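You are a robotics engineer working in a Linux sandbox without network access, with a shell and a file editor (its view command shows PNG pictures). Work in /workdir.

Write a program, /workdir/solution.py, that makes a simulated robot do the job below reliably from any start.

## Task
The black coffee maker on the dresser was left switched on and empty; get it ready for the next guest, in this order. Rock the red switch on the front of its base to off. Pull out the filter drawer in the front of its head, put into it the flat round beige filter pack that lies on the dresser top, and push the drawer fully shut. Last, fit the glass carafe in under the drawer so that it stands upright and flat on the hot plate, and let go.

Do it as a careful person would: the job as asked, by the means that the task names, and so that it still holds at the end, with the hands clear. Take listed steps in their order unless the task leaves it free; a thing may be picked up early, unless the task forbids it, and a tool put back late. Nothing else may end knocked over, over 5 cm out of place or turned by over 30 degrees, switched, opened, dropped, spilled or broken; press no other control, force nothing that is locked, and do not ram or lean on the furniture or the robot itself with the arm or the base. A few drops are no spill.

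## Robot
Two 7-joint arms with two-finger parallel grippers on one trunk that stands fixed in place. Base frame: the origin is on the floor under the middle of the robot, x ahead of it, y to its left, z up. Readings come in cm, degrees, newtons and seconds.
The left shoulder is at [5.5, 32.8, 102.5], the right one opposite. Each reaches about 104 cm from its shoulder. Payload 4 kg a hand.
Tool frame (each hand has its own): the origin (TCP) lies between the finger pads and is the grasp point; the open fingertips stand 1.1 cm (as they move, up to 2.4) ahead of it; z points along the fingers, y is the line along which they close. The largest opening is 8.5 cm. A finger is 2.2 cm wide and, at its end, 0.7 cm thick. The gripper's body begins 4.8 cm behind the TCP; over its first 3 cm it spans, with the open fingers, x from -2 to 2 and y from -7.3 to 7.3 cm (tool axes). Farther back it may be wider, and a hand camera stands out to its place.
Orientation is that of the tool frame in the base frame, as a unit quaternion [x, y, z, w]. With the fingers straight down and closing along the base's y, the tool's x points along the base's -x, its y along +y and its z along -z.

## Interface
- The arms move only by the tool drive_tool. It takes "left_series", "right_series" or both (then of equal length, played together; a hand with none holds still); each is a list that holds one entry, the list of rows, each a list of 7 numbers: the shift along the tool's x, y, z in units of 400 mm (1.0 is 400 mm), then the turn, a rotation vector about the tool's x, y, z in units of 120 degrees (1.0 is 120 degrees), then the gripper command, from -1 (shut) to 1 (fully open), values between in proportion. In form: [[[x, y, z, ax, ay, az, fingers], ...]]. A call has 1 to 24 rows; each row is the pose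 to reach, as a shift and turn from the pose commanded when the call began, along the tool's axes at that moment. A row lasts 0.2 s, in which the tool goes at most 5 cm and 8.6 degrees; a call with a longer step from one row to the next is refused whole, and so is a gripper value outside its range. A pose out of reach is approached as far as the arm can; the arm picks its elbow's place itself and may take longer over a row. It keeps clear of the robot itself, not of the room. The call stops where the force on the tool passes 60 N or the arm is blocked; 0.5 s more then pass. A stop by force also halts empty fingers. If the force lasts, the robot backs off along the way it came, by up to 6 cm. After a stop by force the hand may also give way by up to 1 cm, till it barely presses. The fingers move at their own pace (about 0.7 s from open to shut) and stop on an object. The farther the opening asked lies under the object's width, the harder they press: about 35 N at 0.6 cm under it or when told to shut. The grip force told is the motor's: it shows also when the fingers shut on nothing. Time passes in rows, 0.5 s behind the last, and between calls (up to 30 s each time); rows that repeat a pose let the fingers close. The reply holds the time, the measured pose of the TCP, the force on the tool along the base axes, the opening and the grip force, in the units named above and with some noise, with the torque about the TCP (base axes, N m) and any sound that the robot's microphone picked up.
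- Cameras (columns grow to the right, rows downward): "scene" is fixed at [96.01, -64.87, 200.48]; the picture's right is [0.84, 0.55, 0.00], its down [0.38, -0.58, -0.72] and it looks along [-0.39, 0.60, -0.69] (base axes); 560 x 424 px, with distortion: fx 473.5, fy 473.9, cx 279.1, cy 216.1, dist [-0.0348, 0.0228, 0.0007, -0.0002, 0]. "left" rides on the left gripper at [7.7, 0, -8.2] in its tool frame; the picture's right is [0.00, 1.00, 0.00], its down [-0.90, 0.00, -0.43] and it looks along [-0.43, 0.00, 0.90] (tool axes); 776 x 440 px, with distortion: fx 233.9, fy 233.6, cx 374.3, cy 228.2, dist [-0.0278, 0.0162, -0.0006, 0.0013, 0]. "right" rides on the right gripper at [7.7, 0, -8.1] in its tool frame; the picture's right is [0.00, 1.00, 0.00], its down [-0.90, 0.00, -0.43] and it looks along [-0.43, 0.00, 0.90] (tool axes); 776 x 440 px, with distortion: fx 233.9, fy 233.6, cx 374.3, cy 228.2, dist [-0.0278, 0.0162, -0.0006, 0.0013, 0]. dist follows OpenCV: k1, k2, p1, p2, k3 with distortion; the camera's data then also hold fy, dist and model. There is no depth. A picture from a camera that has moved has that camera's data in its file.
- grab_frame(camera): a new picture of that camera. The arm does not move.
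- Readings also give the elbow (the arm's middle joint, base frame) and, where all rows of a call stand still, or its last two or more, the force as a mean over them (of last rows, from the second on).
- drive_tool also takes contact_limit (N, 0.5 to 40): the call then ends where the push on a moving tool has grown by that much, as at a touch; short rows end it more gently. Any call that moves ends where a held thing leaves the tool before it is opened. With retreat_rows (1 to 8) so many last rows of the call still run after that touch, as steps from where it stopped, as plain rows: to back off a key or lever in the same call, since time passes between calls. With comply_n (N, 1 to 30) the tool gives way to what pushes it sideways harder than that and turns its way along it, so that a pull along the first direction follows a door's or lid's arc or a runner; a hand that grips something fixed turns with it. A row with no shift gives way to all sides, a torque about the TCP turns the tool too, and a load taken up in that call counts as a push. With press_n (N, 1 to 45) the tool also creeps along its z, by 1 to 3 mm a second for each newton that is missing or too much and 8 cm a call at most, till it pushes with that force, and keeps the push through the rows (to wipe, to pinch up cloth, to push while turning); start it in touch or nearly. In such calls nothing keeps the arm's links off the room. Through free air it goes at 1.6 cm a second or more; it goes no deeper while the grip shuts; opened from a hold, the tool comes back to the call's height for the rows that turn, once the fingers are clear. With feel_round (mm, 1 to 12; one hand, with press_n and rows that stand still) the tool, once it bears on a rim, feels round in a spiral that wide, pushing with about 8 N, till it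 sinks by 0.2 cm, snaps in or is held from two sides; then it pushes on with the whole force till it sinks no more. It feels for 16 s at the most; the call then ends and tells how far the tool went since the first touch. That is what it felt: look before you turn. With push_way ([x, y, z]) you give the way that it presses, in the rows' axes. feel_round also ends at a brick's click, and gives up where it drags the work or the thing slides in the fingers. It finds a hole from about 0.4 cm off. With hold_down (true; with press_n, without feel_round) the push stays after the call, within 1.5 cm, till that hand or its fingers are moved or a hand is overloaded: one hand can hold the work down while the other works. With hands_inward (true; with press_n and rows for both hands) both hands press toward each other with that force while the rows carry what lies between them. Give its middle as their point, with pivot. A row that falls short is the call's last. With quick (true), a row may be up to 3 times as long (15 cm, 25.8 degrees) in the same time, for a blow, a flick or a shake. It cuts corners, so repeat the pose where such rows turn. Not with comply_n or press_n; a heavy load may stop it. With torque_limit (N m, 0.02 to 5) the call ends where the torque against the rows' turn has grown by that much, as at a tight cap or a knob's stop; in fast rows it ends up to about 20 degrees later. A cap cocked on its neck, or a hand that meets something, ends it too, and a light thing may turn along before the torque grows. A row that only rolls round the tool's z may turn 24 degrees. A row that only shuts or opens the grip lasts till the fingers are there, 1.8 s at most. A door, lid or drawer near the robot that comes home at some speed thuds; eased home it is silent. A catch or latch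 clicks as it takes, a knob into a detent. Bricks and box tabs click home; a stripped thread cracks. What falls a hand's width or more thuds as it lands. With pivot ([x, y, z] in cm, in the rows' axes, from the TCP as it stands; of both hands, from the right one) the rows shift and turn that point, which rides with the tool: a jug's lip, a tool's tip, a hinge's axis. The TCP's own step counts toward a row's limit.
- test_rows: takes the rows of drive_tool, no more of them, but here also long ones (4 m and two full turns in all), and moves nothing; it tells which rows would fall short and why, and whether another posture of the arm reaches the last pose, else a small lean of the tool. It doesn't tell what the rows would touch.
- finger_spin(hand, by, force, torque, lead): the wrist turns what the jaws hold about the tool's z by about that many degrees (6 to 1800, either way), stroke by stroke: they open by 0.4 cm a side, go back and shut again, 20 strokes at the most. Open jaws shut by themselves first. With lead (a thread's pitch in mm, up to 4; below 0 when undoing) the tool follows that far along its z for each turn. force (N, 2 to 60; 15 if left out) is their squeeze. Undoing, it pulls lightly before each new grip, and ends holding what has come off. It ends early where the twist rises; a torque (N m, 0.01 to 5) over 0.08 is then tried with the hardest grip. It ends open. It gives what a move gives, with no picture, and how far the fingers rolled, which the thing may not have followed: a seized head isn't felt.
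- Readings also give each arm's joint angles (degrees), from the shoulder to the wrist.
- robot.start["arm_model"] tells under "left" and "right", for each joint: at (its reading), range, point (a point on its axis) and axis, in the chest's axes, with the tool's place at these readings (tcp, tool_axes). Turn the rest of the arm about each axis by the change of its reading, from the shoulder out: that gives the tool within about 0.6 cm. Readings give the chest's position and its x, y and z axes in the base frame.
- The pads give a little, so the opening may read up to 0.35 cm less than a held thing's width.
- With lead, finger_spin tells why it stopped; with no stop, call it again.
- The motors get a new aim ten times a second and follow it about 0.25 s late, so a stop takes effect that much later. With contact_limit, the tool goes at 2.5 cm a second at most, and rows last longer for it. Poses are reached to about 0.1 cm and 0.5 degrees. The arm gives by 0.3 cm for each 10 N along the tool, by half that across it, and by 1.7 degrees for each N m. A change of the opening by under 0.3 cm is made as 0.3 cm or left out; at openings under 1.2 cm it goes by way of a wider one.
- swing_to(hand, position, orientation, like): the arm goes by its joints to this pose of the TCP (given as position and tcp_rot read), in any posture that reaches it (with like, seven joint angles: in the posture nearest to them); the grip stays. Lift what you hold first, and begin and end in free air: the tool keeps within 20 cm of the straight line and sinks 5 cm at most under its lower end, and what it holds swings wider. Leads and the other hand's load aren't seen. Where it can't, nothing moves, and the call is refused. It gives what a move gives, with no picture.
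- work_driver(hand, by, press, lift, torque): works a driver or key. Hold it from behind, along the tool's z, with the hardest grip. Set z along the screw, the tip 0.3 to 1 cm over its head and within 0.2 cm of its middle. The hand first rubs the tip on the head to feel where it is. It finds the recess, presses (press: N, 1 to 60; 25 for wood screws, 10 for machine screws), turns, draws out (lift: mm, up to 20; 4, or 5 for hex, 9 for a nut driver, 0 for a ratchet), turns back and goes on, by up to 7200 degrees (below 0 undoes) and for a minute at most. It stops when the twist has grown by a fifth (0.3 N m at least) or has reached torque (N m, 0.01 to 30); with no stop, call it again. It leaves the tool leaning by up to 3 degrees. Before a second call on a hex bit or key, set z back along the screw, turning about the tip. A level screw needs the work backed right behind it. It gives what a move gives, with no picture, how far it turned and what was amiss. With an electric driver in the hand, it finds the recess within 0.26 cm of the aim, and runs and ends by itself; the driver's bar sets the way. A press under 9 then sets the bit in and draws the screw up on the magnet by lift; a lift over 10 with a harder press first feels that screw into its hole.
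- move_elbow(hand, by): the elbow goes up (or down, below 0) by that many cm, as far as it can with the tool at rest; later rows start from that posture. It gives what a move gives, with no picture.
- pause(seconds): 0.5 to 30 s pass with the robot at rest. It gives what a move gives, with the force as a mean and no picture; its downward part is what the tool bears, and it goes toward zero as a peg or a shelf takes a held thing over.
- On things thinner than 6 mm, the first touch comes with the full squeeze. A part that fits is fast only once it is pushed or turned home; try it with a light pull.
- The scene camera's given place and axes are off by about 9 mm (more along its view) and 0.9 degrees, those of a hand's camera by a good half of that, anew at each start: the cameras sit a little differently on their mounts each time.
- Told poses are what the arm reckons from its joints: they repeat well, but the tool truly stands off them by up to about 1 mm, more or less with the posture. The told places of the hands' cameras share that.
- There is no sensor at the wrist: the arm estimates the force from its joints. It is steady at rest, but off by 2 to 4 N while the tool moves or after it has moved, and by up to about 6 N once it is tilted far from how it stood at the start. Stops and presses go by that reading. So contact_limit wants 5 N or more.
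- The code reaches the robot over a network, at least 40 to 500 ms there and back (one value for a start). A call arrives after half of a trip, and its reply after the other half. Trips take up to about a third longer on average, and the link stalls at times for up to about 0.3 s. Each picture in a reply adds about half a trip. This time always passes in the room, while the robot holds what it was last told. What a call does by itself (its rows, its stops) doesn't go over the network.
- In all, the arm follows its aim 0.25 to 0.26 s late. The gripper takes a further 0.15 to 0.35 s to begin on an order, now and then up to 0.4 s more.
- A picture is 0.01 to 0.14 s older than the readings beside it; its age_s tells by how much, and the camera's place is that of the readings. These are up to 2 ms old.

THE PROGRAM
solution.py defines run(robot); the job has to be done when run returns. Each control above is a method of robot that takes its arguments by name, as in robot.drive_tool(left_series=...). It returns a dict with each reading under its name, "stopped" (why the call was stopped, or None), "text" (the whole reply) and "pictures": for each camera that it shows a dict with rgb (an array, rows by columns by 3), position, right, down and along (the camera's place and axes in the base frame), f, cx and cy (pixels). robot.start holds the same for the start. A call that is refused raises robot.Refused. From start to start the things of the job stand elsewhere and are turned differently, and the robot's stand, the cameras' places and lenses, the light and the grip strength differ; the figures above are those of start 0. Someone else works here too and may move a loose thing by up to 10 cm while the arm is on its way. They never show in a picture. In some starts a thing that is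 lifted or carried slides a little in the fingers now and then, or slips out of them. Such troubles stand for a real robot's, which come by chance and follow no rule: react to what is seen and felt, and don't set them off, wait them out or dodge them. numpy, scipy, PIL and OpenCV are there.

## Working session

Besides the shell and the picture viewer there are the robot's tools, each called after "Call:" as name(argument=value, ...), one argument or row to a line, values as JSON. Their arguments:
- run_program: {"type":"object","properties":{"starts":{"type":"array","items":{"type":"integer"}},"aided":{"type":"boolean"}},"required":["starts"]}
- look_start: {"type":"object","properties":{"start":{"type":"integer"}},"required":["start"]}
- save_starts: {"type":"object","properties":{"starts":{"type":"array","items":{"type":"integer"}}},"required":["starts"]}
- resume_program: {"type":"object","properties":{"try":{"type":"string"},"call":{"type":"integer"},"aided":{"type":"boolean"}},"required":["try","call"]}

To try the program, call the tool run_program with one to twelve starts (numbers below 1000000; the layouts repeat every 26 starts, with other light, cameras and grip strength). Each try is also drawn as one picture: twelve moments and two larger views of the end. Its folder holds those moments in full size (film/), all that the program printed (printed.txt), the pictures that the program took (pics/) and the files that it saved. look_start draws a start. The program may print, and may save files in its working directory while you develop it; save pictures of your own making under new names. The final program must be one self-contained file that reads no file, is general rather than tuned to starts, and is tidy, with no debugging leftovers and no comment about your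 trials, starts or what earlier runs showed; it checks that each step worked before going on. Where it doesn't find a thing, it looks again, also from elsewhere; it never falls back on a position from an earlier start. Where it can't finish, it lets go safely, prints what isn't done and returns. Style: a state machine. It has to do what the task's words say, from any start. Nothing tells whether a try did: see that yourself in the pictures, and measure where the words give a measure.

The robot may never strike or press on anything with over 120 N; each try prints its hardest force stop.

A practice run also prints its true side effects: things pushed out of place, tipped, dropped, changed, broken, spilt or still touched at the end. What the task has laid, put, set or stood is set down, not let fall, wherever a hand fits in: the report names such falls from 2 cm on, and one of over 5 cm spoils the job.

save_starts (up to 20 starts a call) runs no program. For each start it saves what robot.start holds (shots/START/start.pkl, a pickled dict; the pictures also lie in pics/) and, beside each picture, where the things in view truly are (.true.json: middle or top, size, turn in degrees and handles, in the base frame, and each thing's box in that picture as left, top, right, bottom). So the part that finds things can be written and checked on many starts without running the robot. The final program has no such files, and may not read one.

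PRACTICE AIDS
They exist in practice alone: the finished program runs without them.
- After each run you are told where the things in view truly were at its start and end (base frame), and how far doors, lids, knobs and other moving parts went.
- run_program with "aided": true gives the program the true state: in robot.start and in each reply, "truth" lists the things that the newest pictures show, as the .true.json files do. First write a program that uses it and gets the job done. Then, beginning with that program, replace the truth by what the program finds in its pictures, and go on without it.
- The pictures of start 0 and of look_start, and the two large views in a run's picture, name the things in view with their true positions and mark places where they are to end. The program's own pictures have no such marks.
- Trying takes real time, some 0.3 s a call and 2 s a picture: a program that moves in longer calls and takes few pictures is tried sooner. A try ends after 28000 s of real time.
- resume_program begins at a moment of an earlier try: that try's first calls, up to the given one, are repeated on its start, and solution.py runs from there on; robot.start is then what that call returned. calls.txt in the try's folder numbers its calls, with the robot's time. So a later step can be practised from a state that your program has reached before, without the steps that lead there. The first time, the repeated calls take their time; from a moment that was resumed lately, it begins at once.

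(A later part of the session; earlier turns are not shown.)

```bash
cd /workdir; cat dev/p2_shapes.py dev/p4_job.py
```

```text
# ---------------------------------------------------------------- the shapes of the things
# Coffee maker: origin on the dresser top under the hot plate's middle, x into the machine, y to its left.

PLATE_TOP, MAKER_TOP = 2.5, 21.6
ROCKER = np.array([-7.15, -4.0, 1.35])      # the middle of the switch's face
LAMP = np.array([-6.4, 0.0, 1.1])
TAB_FRONT, TAB_HEIGHT, TAB_WIDTH = -7.8, 17.2, 5.0
DRAWER_TRAVEL, DRAWER_FLOOR, DRAWER_RIM, DRAWER_HALF_WIDTH = 10.0, 14.7, 19.5, 4.7
PACK_RADIUS, PACK_HEIGHT = 3.55, 1.4
# Carafe: origin under its axis, x away from its handle.
CARAFE_RADIUS, CARAFE_HEIGHT, RIM_RADIUS = 5.05, 9.8, 4.1
HANDLE_REACH, HANDLE_HEIGHT, HANDLE_RADIUS = 8.55, 9.0, 0.6


def dresser_solids(maker):
    return [Solid(maker, (-31, -150, -115), (60, 200, 0))]


def room_solids(maker):
    """The zones beside and behind the machine where the television and other things stand, and the wall."""
    return [Solid(maker, (-5, 17, 0), (60, 200, 90)), Solid(maker, (-15, 40, 0), (60, 200, 4)),
            Solid(maker, (10, -45, 0), (60, 200, 12)), Solid(maker, (26, -150, 0), (60, 200, 120))]


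def base_solids(maker, height=PLATE_TOP):
    return [Solid(maker, (-7.2, -6.5, 0), (14.7, 6.5, height))]


def head_solids(maker):
    return [Solid(maker, (5.4, -5.5, 0), (14.7, 5.5, 18.5)), Solid(maker, (-5.1, -6.2, 13.7), (7.3, 6.2, 20)),
            Solid(maker, (-5.8, -6.5, 19.8), (7.4, 6.5, MAKER_TOP))]


def drawer_solids(maker, out):
    return [Solid(maker, (-3.2 - out, -3.2, 14.4), (0, 3.2, DRAWER_RIM), 1.8),
            Solid(maker, (TAB_FRONT - out, -2.5, 16.8), (-out, 2.5, 17.6))]


def pack_solids(pack, height=PACK_HEIGHT):
    return [Solid(pack, (0, 0, 0), (0, 0, height), PACK_RADIUS + 0.2)]


def glass_solids(carafe):
    return [Solid(carafe, (0, 0, 0), (0, 0, 7.5), CARAFE_RADIUS), Solid(carafe, (0, 0, 0), (0, 0, CARAFE_HEIGHT), 4.5)]


def handle_solids(carafe):
    return [Solid(carafe, (-HANDLE_REACH, 0, 2.2), (0, 0, HANDLE_HEIGHT + HANDLE_RADIUS), HANDLE_RADIUS)]


# ---------------------------------------------------------------- the job

STAND_OFF = 6.0                         # the hand looks from this far back before it closes in
LEAST_CLEARANCE = 0.15
PACK_GAP, TAB_GAP, HANDLE_GAP = 2.0 * PACK_RADIUS, 7.0, 3.4
HANDLE_GRIP, BAR_GRIP, OVER_GLASS = (-HANDLE_REACH, 0.0, 5.8), (1.3 - HANDLE_REACH, 0.0, HANDLE_HEIGHT), 180
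CARRY_LIFT, ENTRY_LIFT, ENTRY_X = 1.7, PLATE_TOP + 1.1, -14.5
SETBACKS_PER_STEP, MOST_STEPS = 6, 70
SWITCH, LOAD, SHUT, FIT = ("switch the coffee maker off", "put the filter pack into the drawer",
                           "shut the drawer", "stand the carafe on the hot plate")

Plan = collections.namedtuple("Plan", "score arm choice")


def lowest_corner(point, heading, pitch, gap):
    """The pose that brings the lower corner of the fingertips to a point."""
    return aim(point, (heading, pitch, 0.0), (-FINGER_HALF_WIDTH, 0.0, finger_tip(gap)))


def pack_grasp(pack, heading, pitch):
    """The fingers on both ends of a diameter, their corners just over what the pack lies on."""
    return lowest_corner(pack.origin + 0.15 * UP + 0.2 * level(heading), heading, pitch, PACK_GAP)


def handle_grasp(carafe, slant, pitch):
    """The fingers on the upright bar of the handle, turned by slant from pointing at the glass.

    At the slant OVER_GLASS they reach over the glass and take the handle's top bar instead.
    """
    grip = BAR_GRIP if slant == OVER_GLASS else HANDLE_GRIP
    return aim(carafe.at(grip), (wrap(carafe.yaw + slant), pitch, 0.0), (0.0, 0.0, 1.1))


def load_balls(pose, centres, radius):
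    """Balls round points of the room, as a load of the tool at this pose."""
    local = (np.atleast_2d(centres) - pose[:3]) @ axes(pose)
    return np.column_stack([local, np.full(len(local), radius)])


class Job:
    """The state machine. Each state is a method that checks its own result and returns the next state."""

    def __init__(self, robot):
        self.robot, self.sight = robot, Sight(robot)
        self.arms = [Arm(robot, name) for name in HANDS]
        self.arm = self.arms[0]                 # the one at work; the other rests
        self.rest_bodies, self.extra_weight = {}, 0.0
        self.held, self.grip_angles = None, None
        self.setbacks = collections.Counter()
        self.to_do = [SWITCH, LOAD, SHUT, FIT]

    def run(self):
        state = self.unfold
        for _ in range(MOST_STEPS):
            try:
                state = state()
            except (Setback, self.robot.Refused) as trouble:
                print("%s: %s" % (state.__name__, trouble))
                self.setbacks[state.__name__] += 1
                self.attempt(self.let_go)
                if self.setbacks[state.__name__] > SETBACKS_PER_STEP:
                    break
            if state is None:
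                break
        self.attempt(self.let_go)
        self.attempt(self.rest)
        print("Not done: " + "; ".join(self.to_do) if self.to_do else "The coffee maker is ready.")

    def attempt(self, action):
        try:
            action()
        except (Setback, self.robot.Refused) as trouble:
            print("%s: %s" % (action.__name__, trouble))

    def done(self, step):
        """Ticks a step off and returns the state for the next."""
        self.to_do.remove(step)
        return self.next_step()

    def next_step(self):
        states = {SWITCH: self.switch_off, LOAD: self.load_pack, SHUT: self.shut_drawer, FIT: self.fit_carafe}
        return states[self.to_do[0]] if self.to_do else None

    # ------------------------------------------------------------ getting about

    def other(self, arm):
        return self.arms[1 - self.arms.index(arm)]

    def solids(self, out=None):
        sight = self.sight
        solids = collections.defaultdict(list)
        if sight.maker:
            solids.update(dresser=dresser_solids(sight.maker), room=room_solids(sight.maker),
                          base=base_solids(sight.maker), head=head_solids(sight.maker),
                          drawer=drawer_solids(sight.maker, sight.out if out is None else out))
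        if sight.pack and self.held != "pack" and LOAD in self.to_do:
            solids.update(pack=pack_solids(sight.pack))
        if sight.carafe and self.held != "carafe":
            solids.update(glass=glass_solids(sight.carafe), handle=handle_solids(sight.carafe))
        return solids

    def only(self, *names):
        solids = self.solids()
        return [solid for name in names for solid in solids[name]]

    def obstacles(self, arm, *left_out, out=None):
        """What an arm has to mind when its turn comes, but for the named solids."""
        other = self.other(arm)
        body = other.body() if arm is self.arm else self.rest_bodies[other.name]
        return [body] + [solid for name, solids in self.solids(out).items() if name not in left_out for solid in solids]

    def best(self, choices, rate, arms=None):
        """The arm and the choice that rate best, or None. rate gives a clearance and a penalty."""
        plans = []
        for arm, choice in itertools.product(arms or self.arms, choices):
            clearance, penalty = rate(arm, *choice)
            if clearance > LEAST_CLEARANCE:
                plans.append(Plan(min(clearance, 1.5) - penalty - 0.4 * (arm is not self.arm), arm, choice))
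        return max(plans, key=lambda plan: plan.score, default=None)

    def take_turn(self, plan, purpose):
        """Makes the plan's arm the working one and returns the plan's choice."""
        if plan is None:
            raise Setback("no hand has room to " + purpose)
        if plan.arm is not self.arm:
            self.rest()
            self.arm = plan.arm
        if not self.sight.calibrated(self.arm):
            self.calibrate()
        return plan.choice

    def travel(self, goal, gap=None):
        """Sets the fingers and goes to a pose through free air."""
        arm = self.arm
        if gap is not None and abs(gap - arm.opening) > 0.1:
            arm.grip(gap)
        arm.follow(arm.route(goal, self.obstacles(arm)))

    def carry(self, goal, solids, flat=False):
        """Goes to a pose with the load over the dresser's top all the way."""
        arm, maker = self.arm, self.sight.maker

        def over_top(poses):
            spots = maker.local(poses[:, :3] + axes(poses) @ arm.load[:, :3].mean(0))
            return (spots[:, 0] > -24.0) & (spots[:, 1] > -37.0)
        arm.follow(arm.route(goal, solids, flat, over_top), step=2.2, turn=5.5)

    def release(self, gap):
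        self.arm.grip(gap)
        self.held, self.arm.load = None, NO_LOAD

    def rest_pose(self, arm):
        return np.r_[arm.shoulder + [40.0, 2.0 * arm.side, 44.0], -10.0 * arm.side, 25.0, 0.0]

    def rest(self):
        self.travel(self.rest_pose(self.arm))

    def let_go(self):
        """Sets down what the hand holds, and draws the hands back from whatever they are at."""
        arm = self.arm
        if self.held and arm.gripping:
            self.attempt(self.set_carafe_aside if self.held == "carafe" else self.set_pack_aside)
        if self.held and arm.gripping:
            arm.feel(shifted(arm.pose, -25.0 * UP), step=0.5)
        if self.held:
            setattr(self.sight, self.held, None)
        self.held, arm.load = None, NO_LOAD
        if arm.gripping:
            arm.grip(arm.gap + 1.5)
        if self.sight.maker and arm.clearance(arm.pose, self.obstacles(arm)) < 1.0:
            arm.move(backed(arm.pose, STAND_OFF), step=1.5)

    # ------------------------------------------------------------ looking

    def look(self, camera=None):
        self.sight.look(camera or self.arm, self.held)

    def look_from(self, spots):
        """Looks from the first of these spots [x, y, z, turn, pitch] of the machine's frame that is free."""
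        maker, arm = self.sight.maker, self.arm
        for x, y, z, turn, pitch in spots:
            pose = np.r_[maker.at([x, y, z]), maker.yaw + turn, pitch, 0.0]
            if arm.clearance(pose, self.obstacles(arm)) > TRAVEL_MARGIN:
                self.travel(pose)
                self.look()
                break

    def calibrate(self):
        """Shows the machine to the working hand's camera from several sides, to learn how that camera sits."""
        arm, back = self.arm, -self.sight.out
        if arm.opening < FULL_GAP:
            arm.grip(FULL_GAP)
        self.sight.begin_calibration(arm)
        for side in (arm.side, -arm.side):
            self.look_from([(back - 19, 13 * side, 27, -35 * side, 30), (back - 22, 6 * side, 27, -18 * side, 30),
                            (back - 26, 3 * side, 27, -8 * side, 30)])
        self.look_from([(back - 19, 0, 19, 0, 15), (back - 22, 0, 22, 0, 20)])
        self.sight.end_calibration(arm)

    def search(self, name):
        """Looks for a thing, from ever other places, till it is seen."""
        self.look()
        for y, turn in ((0, 0), (-16, 0), (12, -10), (-22, -20), (-12, 25), (8, 20)):
            if name in self.sight.seen:
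                return
            self.look_from([(-24, y, 27, turn, 40), (-27, y, 30, turn, 30), (-27, y / 2, 30, turn / 2, 25)])
        for camera in (self.other(self.arm), "scene"):
            if name not in self.sight.seen:
                self.look(camera)
        if name not in self.sight.seen:
            raise Setback("the %s is not to be seen" % name)

    def close_in(self, name, choose, grasp, gap):
        """Comes up to a loose thing in stages, with a fresh look at each, and returns the choice of grasp."""
        stage = 0
        for _ in range(12):
            if getattr(self.sight, name) is None:
                self.search(name)
            if stage < 2:
                choice = choose()
            arm, pose = self.arm, grasp(getattr(self.sight, name), *choice[:2])
            high = backed(pose, STAND_OFF + 3.0)
            high[2] = self.sight.maker.origin[2] + 15.0
            if stage == 0 and arm.clearance(high, self.obstacles(arm), gap=gap) > TRAVEL_MARGIN:
                self.travel(high, gap)
            elif stage < 2:
                stage = 1
                self.travel(backed(pose, STAND_OFF), gap)
            else:
                arm.go(backed(pose, 3.4), step=1.5)
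            self.look()
            if name not in self.sight.seen:
                setattr(self.sight, name, None)
                stage = 0
            elif stage and np.linalg.norm(grasp(getattr(self.sight, name), *choice[:2])[:3] - pose[:3]) > 1.0:
                stage = 1
            elif stage == 2:
                return choice
            else:
                stage += 1
        raise Setback("the %s does not stay in one place" % name)

    # ------------------------------------------------------------ states: the start

    def unfold(self):
        """Raises both hands to where they overlook the dresser."""
        for arm in self.arms:
            if arm.name not in self.rest_bodies:
                arm.drive([(arm.position + np.array([-6.0, 0.0, 11.0]) * share, arm.rotation)
                           for share in (0.25, 0.5, 0.75, 1.0)])
                arm.swing(self.rest_pose(arm))
                self.rest_bodies[arm.name] = arm.body()
        return self.find_maker

    def find_maker(self):
        for turn in (0.0, 55.0, -30.0):
            for arm in self.arms:
                if turn:
                    arm.go(self.rest_pose(arm) + [0.0, 0.0, 0.0, turn * arm.side, 0.0, 0.0])
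                self.look(arm)
                if turn:
                    arm.go(self.rest_pose(arm))
            if self.sight.maker:
                self.arm = min(self.arms, key=lambda arm: np.linalg.norm(self.sight.maker.origin - arm.shoulder))
                return self.find_things
        raise Setback("the coffee maker is not to be seen")

    def find_things(self):
        if not self.sight.calibrated(self.arm):
            self.calibrate()
        for name in ("carafe", "pack"):
            if getattr(self.sight, name) is None:
                self.search(name)
        return self.next_step()

    # ------------------------------------------------------------ states: the switch

    def rocker_stroke(self, turn, pitch, ahead=0.0, deeper=0.0):
        """From the stand-off onto the rocker's upper ledge, then down and out, which rocks its top forward."""
        maker = self.sight.maker
        x = -6.65 + ahead - 0.4 * abs(math.sin(math.radians(turn)))
        points = ((x, 3.0), (x, 2.1), (x - 0.35, 1.55 - deeper), (x - 1.3, 2.0))
        poses = [lowest_corner(maker.at([px, ROCKER[1], pz]), maker.yaw + turn, pitch, 0.0) for px, pz in points]
        return [backed(poses[0], STAND_OFF - 1.0)] + poses

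    def plan_switch(self, *left_out):
        def rate(arm, turn, pitch):
            solids = self.obstacles(arm, "base", *left_out)
            return (arm.clearance(self.rocker_stroke(turn, pitch), solids, gap=0.0, touch=self.only("base")),
                    abs(turn) / 25.0 + abs(pitch - 30.0) / 15.0)
< truncated lines 343-400 >
...(shifted(arm.pose, -slid * level(stood.yaw)), step=0.5)
                sight.maker, self.extra_weight = stood, min(self.extra_weight + 2.0, 6.0)
                raise Setback("the machine slides instead of its drawer")
        arm.grip(TAB_GAP)
        arm.go(self.tab_grasp(stood, goal + STAND_OFF, pitch))
        arm.trim()

    def open_drawer(self):
        self.slide_drawer(DRAWER_TRAVEL)
        self.look()
        if self.sight.out < DRAWER_TRAVEL - 0.5:
            raise Setback("the drawer is not fully out")
        return self.load_pack

    def shut_drawer(self):
        self.slide_drawer(0.0)
        side = self.arm.side
        self.look_from([(-15, 11 * side, 22, -45 * side, 30), (-15, -11 * side, 22, 45 * side, 30), (-17, 0, 24, 0, 30)])
        if self.sight.out > 0.3:
            raise Setback("the drawer is not fully shut")
        return self.shift_pack if LOAD in self.to_do else self.done(SHUT)

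    # ------------------------------------------------------------ states: the filter pack

    def drawer_entry(self, turn, pitch):
        """Along the drawer's diagonal, where the fingers have most room: over it, at its rim, deep, and deepest."""
        maker = self.sight.maker
        heading, lean = maker.yaw + turn, math.radians(pitch)
        room = DRAWER_HALF_WIDTH * math.sqrt(2.0) - PACK_RADIUS
        ahead = min(room - 0.85 - 2.0 * FINGER_HALF_WIDTH * math.sin(lean), 0.85)
        depth = min((ahead + room - 1.15) * math.tan(lean), 3.3)
        middle = maker.at([-max(self.sight.out, DRAWER_TRAVEL - 0.5), 0.0, DRAWER_RIM])
        return [lowest_corner(middle + along * level(heading) + rise * UP, heading, pitch - less, PACK_GAP)
                for along, rise, less in ((-1.5, 2.5, 7), (0.1, 0.0, 4), (ahead, 0.8 - depth, 1), (ahead, -depth, 0))]

    def plan_entry(self, arm):
        def rate(arm, turn, pitch):
            solids, way = self.obstacles(arm, "drawer", "head", "pack"), self.drawer_entry(turn, pitch)
            return arm.clearance(way, solids, gap=PACK_GAP, touch=self.only("head"), load=NO_LOAD), -pitch / 8.0
        return self.best(list(itertools.product((-45, 45), range(30, 53))), rate, [arm])

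    def plan_pack(self, *left_out, out=None):
        pack, maker = self.sight.pack, self.sight.maker
        entries = {arm: self.plan_entry(arm) for arm in self.arms}
        support = ("dresser",) if maker.local(pack.origin)[2] < 1.0 else ("dresser", "base", "head")

        def rate(arm, heading, pitch):
            grasp = pack_grasp(pack, heading, pitch)
            way = [backed(grasp, STAND_OFF), grasp, shifted(grasp, 0.8 * UP)]
            solids = self.obstacles(arm, "pack", *support, *left_out, out=out)
            clearance = min(arm.clearance(way, solids, gap=FULL_GAP),
                            arm.clearance(grasp, [], gap=FULL_GAP, touch=self.only(*support)) + 1.0)
            penalty = abs(heading - bearing(pack.origin - arm.shoulder)) / 60.0 + (pitch - 30.0) / 15.0
            return clearance, penalty - (entries[arm].choice[1] / 8.0 if entries[arm] else 0.0)
        return self.best(list(itertools.product(maker.yaw + np.arange(-80, 81, 10), (30, 36, 44))), rate)

    def take_pack(self):
        choice = self.close_in("pack", lambda: self.take_turn(self.plan_pack(), "take the pack"), pack_grasp, FULL_GAP)
        arm, pack = self.arm, self.sight.pack
        grasp = pack_grasp(pack, *choice)
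        arm.go(shifted(grasp, 1.5 * UP - 0.5 * level(choice[0])), step=1.0)
        if arm.feel(shifted(grasp, 0.5 * UP)):
            raise Setback("a finger came down on the pack")
        if arm.feel(shifted(grasp, -0.55 * UP), step=0.15):
            grasp[2] = arm.position[2] + 0.15
        arm.go(grasp)
        arm.grip(PACK_GAP - 0.8)
        if not PACK_GAP - 0.35 < arm.gap < PACK_GAP + 0.5:
            arm.grip(FULL_GAP)
            raise Setback("the fingers missed the pack")
        self.held, self.grip_angles = "pack", choice
        ring = [pack.at([0.0, 0.0, PACK_HEIGHT / 2.0]) + 2.8 * level(angle) for angle in range(0, 360, 30)]
        arm.load = load_balls(grasp, ring, 0.9)
        arm.go(shifted(grasp, 0.8 * UP), step=0.5)

    def set_pack_aside(self):
        """Lays the held pack on a free spot beside the drawer's way."""
        arm, maker = self.arm, self.sight.maker
        solids = self.obstacles(arm, "dresser", out=DRAWER_TRAVEL)

        def pose(x, y, turn):
            return pack_grasp(Place(maker.at([x, y, 0.0])), maker.yaw + turn, self.grip_angles[1])

        def rate(arm, x, y, turn):
            way = [pose(x, y, turn), backed(pose(x, y, turn), STAND_OFF)]
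            return arm.clearance(way, solids, gap=FULL_GAP) - 1.0, np.linalg.norm(way[0][:3] - arm.position) / 15.0
        plan = self.best(list(itertools.product((-14, -19), (11, 15, -11, -15), (-45, -20, 0, 20, 45))), rate, [arm])
        if plan is None:
            raise Setback("there is no free spot for the pack")
        spot = pose(*plan.choice)
        self.carry(shifted(spot, 0.8 * UP), self.obstacles(arm))
        arm.feel(spot)
        self.release(FULL_GAP)
        self.sight.pack = Place(maker.at([*plan.choice[:2], 0.0]))
        arm.go(backed(spot, STAND_OFF), step=1.5)
        self.look()

    def shift_pack(self):
        """Takes the pack from where it is in the way, or would be out of reach under the open drawer."""
        if self.sight.pack and self.plan_pack() is None and self.plan_pack("glass", "handle"):
            return self.shift_carafe
        self.take_pack()
        self.set_pack_aside()
        return self.next_step()

    def pack_in_drawer(self):
        sight = self.sight
        spot = sight.pack and sight.maker.local(sight.pack.origin) - [-sight.out, 0.0, DRAWER_FLOOR]
        return "pack" in sight.seen and np.abs(spot[:2]).max() < 2.0 and abs(spot[2]) < 1.0

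    def load_pack(self):
        sight = self.sight
        if sight.pack is None:
            self.search("pack")
        if not self.pack_in_drawer():
            if self.plan_pack(out=DRAWER_TRAVEL) is None:
                if self.plan_pack(out=0.0):
                    return self.shut_drawer if sight.out > 1.0 else self.shift_pack
                if self.plan_pack("glass", "handle", out=0.0):
                    return self.shift_carafe
            if sight.out < DRAWER_TRAVEL - 0.5:
                return self.open_drawer
            self.take_pack()
            self.lower_pack()
            if not self.pack_in_drawer():
                raise Setback("the pack does not lie in the drawer")
        return self.done(LOAD)

    def lower_pack(self):
        arm, sight = self.arm, self.sight
        choice = self.take_turn(self.plan_entry(arm), "reach into the drawer")
        self.carry(self.drawer_entry(*choice)[0], self.obstacles(arm))
        self.look()
        over, rim, deep, deepest = self.drawer_entry(*choice)
        arm.go(rim, step=0.7)
        if arm.feel(deep, step=0.5) or arm.feel(deepest):
            arm.go(shifted(arm.pose, 0.15 * UP))
        if arm.position[2] > rim[2] - 0.6:
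            arm.go(over, step=1.0)
            raise Setback("the pack does not go down into the drawer")
        self.release(arm.gap + 0.45)
        sight.pack = Place(sight.maker.at([-sight.out, 0.0, DRAWER_FLOOR]))
        arm.go(rim, over, step=1.0)
        self.look()

    # ------------------------------------------------------------ states: the carafe

    def held_at(self, spot, turn, slant, pitch):
        """The hand's pose with the carafe at a spot of the machine's frame."""
        maker = self.sight.maker
        return handle_grasp(Place(maker.at(spot), maker.yaw + turn), slant, pitch)

    def plan_carafe(self, to_plate):
        """The grasp of the handle, and how the carafe is turned on the plate if it is to go there at once."""
        carafe, maker, plans = self.sight.carafe, self.sight.maker, []
        for arm in self.arms:
            solids = self.obstacles(arm, "glass", "handle")

            def rate(arm, slant, pitch, turn):
                spots = (ENTRY_X, 0, CARRY_LIFT), (ENTRY_X, 0, ENTRY_LIFT), (0, 0, ENTRY_LIFT), (0, 0, PLATE_TOP)
                way = [self.held_at(spot, turn, slant, pitch) for spot in spots]
                room = arm.clearance(way + [backed(way[-1], STAND_OFF)], solids, gap=HANDLE_GAP) if to_plate else 1.5
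                return room, penalty + (turn / 90.0) ** 2
            grasps = list(itertools.product(range(-100, 101, 10), (14, 22, 32)))
            for slant, pitch in grasps + ([] if to_plate else [(OVER_GLASS, 40), (OVER_GLASS, 46)]):
                grasp = handle_grasp(carafe, slant, pitch)
                room = arm.clearance([backed(grasp, STAND_OFF), grasp], solids + glass_solids(carafe), gap=HANDLE_GAP)
                if room > LEAST_CLEARANCE and abs(wrap(grasp[3] - maker.yaw)) < 110.0:
                    penalty = (slant / 80.0) ** 2 + abs(pitch - 20.0) / 30.0 - min(room, 1.5)
                    penalty += (wrap(grasp[3] - bearing(carafe.origin - arm.shoulder)) / 70.0) ** 2
                    turns = [turn for turn in range(-75, 76, 15) if abs(turn + slant) <= 60] if to_plate else [0]
                    plans.append(self.best([(slant, pitch, turn) for turn in turns], rate, [arm]))
        return max(filter(None, plans), key=lambda plan: plan.score, default=None)

    def take_carafe(self, to_plate):
        """Grips the handle and lifts the carafe just off the dresser; off the machine it is drawn forward first."""
        choice = self.close_in("carafe", lambda: self.take_turn(self.plan_carafe(to_plate), "take the carafe"),
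                               handle_grasp, HANDLE_GAP)
        arm, carafe = self.arm, self.sight.carafe
        grasp = handle_grasp(carafe, *choice[:2])
        arm.go(grasp, step=0.8)
        arm.grip(0.0)
        if not 0.7 < arm.gap < 1.8:
            arm.grip(HANDLE_GAP)
            raise Setback("the fingers missed the handle")
        self.held, self.grip_angles = "carafe", choice[:2]
        arm.load = load_balls(grasp, carafe.at([0.0, 0.0, 6.0]), CARAFE_RADIUS)
        self.sight.take_hold(arm)
        arm.go(shifted(grasp, (CARRY_LIFT if self.sight.maker.local(carafe.origin)[2] < 1.0 else 1.1) * UP), step=0.5)
        self.draw_carafe_out()
        return choice

    def held_spot(self):
        """Where in the machine's frame the carafe hangs, if it hangs as it was taken."""
        pose, (slant, pitch) = self.arm.pose, self.grip_angles
        return self.sight.maker.local(pose[:3] - handle_grasp(Place(np.zeros(3), pose[3] - slant), slant, pitch)[:3])

    def draw_carafe_out(self):
        """Brings the held carafe from over the machine's base to the front of it, low over the dresser."""
        arm, (x, y, z) = self.arm, self.held_spot()
        if z > CARRY_LIFT + 0.4:
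            if x > ENTRY_X + 1.0 and abs(y) < 10.0:
                arm.go(shifted(arm.pose, (ENTRY_X - x) * level(self.sight.maker.yaw)), step=1.0)
            arm.feel(shifted(arm.pose, (CARRY_LIFT - z) * UP), step=0.5)

    def carry_solids(self):
        """The obstacles for a carafe that is carried low: what lies on the dresser counts as tall."""
        solids = self.obstacles(self.arm, "dresser", "pack") + base_solids(self.sight.maker, 8.0)
        return solids + (pack_solids(self.sight.pack, 6.0) if LOAD in self.to_do and self.sight.pack else [])

    def set_carafe_down(self, height):
        """Lowers the carafe till it stands at that height, lets go of it and draws the hand back."""
        arm, maker, spot = self.arm, self.sight.maker, self.held_spot()
        arm.feel(shifted(arm.pose, (height - spot[2] - 0.1) * UP))
        self.release(HANDLE_GAP)
        self.sight.carafe = Place(maker.at([*spot[:2], height]), arm.pose[3] - self.grip_angles[0])
        arm.go(backed(arm.pose, STAND_OFF), step=1.2)
        self.look()

    def set_carafe_aside(self):
        """Stands the held carafe on a free spot, turned so that it is easy to take again."""
        self.draw_carafe_out()
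        arm, solids = self.arm, self.carry_solids()

        def rate(arm, x, y, turn):
            pose = self.held_at((x, y, 0.0), turn, *self.grip_angles)
            clearance = min(arm.clearance(shifted(pose, CARRY_LIFT * UP), solids) - 1.0,
                            arm.clearance([backed(pose, STAND_OFF), pose], self.obstacles(arm), gap=HANDLE_GAP, load=NO_LOAD))
            return clearance, abs(turn) / 45.0 + np.linalg.norm(pose[:3] - arm.position) / 12.0
        spots = list(itertools.product((-4, -10, -16), (-30, -24, -18)))
        spots += [(ENTRY_X - 0.5, y) for y in (-8, 0) if self.to_do == [FIT]]
        plan = self.best([(*spot, turn) for spot in spots for turn in range(-135, 136, 15)], rate, [arm])
        if plan is None:
            raise Setback("there is no free spot for the carafe")
        x, y, turn = plan.choice
        self.carry(self.held_at((x, y, CARRY_LIFT), turn, *self.grip_angles), solids, flat=True)
        self.set_carafe_down(0.0)

    def shift_carafe(self):
        """Takes the carafe from where it is in the way, or turns its handle to where it can be held better."""
        self.take_carafe(to_plate=False)
        self.set_carafe_aside()
        return self.next_step()

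    def carafe_on_plate(self):
        spot = self.sight.carafe and self.sight.maker.local(self.sight.carafe.origin) - PLATE_TOP * UP
        return "carafe" in self.sight.seen and np.hypot(*spot[:2]) < 0.9 and abs(spot[2]) < 0.5

    def fit_carafe(self):
        if self.sight.carafe is None:
            self.search("carafe")
        if not self.carafe_on_plate():
            if self.plan_carafe(to_plate=True) is None:
                return self.shift_carafe
            slant, pitch, turn = self.take_carafe(to_plate=True)
            self.carry(self.held_at((ENTRY_X, 0, CARRY_LIFT), turn, slant, pitch), self.carry_solids(), flat=True)
            self.slide_carafe_in(turn, slant, pitch)
            self.set_carafe_down(PLATE_TOP)
            if not self.carafe_on_plate():
                raise Setback("the carafe does not stand in the middle of the plate")
        return self.done(FIT)

    def slide_carafe_in(self, turn, slant, pitch):
        """Between the plate and the drawer in short stages, each after a look at how the carafe hangs."""
        arm, sight = self.arm, self.sight
        arm.go(self.held_at((ENTRY_X, 0, ENTRY_LIFT), turn, slant, pitch), step=1.0)
        for x in (-11.0, -8.0, -4.5, -1.5, -0.15):
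            self.look()
            slip = sight.maker.local(sight.carafe.origin) - self.held_spot()
            if "carafe" not in sight.seen or abs(slip[2]) > 0.9 or np.hypot(*slip[:2]) > 2.0 or sight.lean > 8.0:
                raise Setback("the carafe has slid in the fingers")
            if arm.feel(self.held_at(np.array([x, 0.0, ENTRY_LIFT]) - slip, turn, slant, pitch), step=0.5):
                raise Setback("the carafe touches the machine")


def run(robot):
    Job(robot).run()
```

```bash
cd /workdir; sed -n 285,355p dev/p4_job.py
```

```text
        poses = [lowest_corner(maker.at([px, ROCKER[1], pz]), maker.yaw + turn, pitch, 0.0) for px, pz in points]
        return [backed(poses[0], STAND_OFF - 1.0)] + poses

    def plan_switch(self, *left_out):
        def rate(arm, turn, pitch):
            solids = self.obstacles(arm, "base", *left_out)
            return (arm.clearance(self.rocker_stroke(turn, pitch), solids, gap=0.0, touch=self.only("base")),
                    abs(turn) / 25.0 + abs(pitch - 30.0) / 15.0)
        return self.best(list(itertools.product(range(-50, 51, 10), (25, 30, 35))), rate)

    def switch_off(self):
        if self.plan_switch() is None:
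            if self.plan_switch("pack"):
                return self.shift_pack
            if self.plan_switch("pack", "glass", "handle"):
                return self.shift_carafe
        choice = self.take_turn(self.plan_switch(), "press the switch")
        arm = self.arm
        self.look_from([(-17, -4, 15, choice[0], choice[1])])
        choice = self.take_turn(self.plan_switch(), "press the switch")
        self.travel(self.rocker_stroke(*choice)[0], gap=0.0)
        self.look()
        for ahead, deeper in ((0.0, 0.0), (0.0, 0.25), (0.2, 0.25), (-0.2, 0.35), (0.1, 0.55)):
            if self.sight.lamp_on is False:
                break
            start, over, on, rocked, free = self.rocker_stroke(*choice, ahead, deeper)
            arm.go(over, step=1.5)
            arm.go(on, rocked, step=0.2)
            arm.go(free, start, step=1.5)
            self.look()
        if self.sight.lamp_on is not False:
            raise Setback("the lamp has not gone out")
        return self.done(SWITCH)

    # ------------------------------------------------------------ states: the drawer

    def tab_grasp(self, maker, out, pitch):
        return aim(maker.at([TAB_FRONT + 1.9 - out, 0.0, TAB_HEIGHT]), (maker.yaw, pitch, 0.0),
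                   (0.0, 0.0, finger_tip(TAB_WIDTH)))

    def slide_drawer(self, goal):
        """Takes the drawer by its tab and draws it to one of its stops, in stages, watching that the machine stays."""
        sight = self.sight

        def rate(arm, pitch):
            way = [self.tab_grasp(sight.maker, out, pitch) for out in (0.0, DRAWER_TRAVEL + STAND_OFF)]
            return arm.clearance(way, self.obstacles(arm, "drawer", "head"), gap=TAB_GAP), abs(pitch - 12.0) / 20.0
        pitch, = self.take_turn(self.best([(12,), (20,), (28,)], rate), "take the drawer's tab")
        arm = self.arm
        self.travel(self.tab_grasp(sight.maker, sight.out + STAND_OFF, pitch), TAB_GAP)
        self.look()
        stood = sight.maker
        arm.go(self.tab_grasp(stood, sight.out, pitch), step=1.5)
        arm.grip(0.0)
        if abs(arm.gap - TAB_WIDTH) > 0.6:
            raise Setback("the fingers missed the drawer's tab")
        stops = np.linspace(sight.out, goal + math.copysign(0.35, goal - 1.0), 4)
        for before, out in zip(stops, stops[1:]):
            # The machine is light: weight on the tab keeps it from sliding, but too much would tip it forward.
            weight = np.interp(out, (3.0, DRAWER_TRAVEL), (8.0, 3.0)) if out > before else 9.0
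            arm.bear_along(self.tab_grasp(stood, out, pitch), weight + self.extra_weight)
            sight.out = float(np.clip(out, 0.0, DRAWER_TRAVEL))
            self.look()
            slid = stood.local(sight.maker.origin)[0]
            if abs(slid) > 1.5:
                arm.go(shifted(arm.pose, -slid * level(stood.yaw)), step=0.5)
                sight.maker, self.extra_weight = stood, min(self.extra_weight + 2.0, 6.0)
                raise Setback("the machine slides instead of its drawer")
        arm.grip(TAB_GAP)
        arm.go(self.tab_grasp(stood, goal + STAND_OFF, pitch))
        arm.trim()
```

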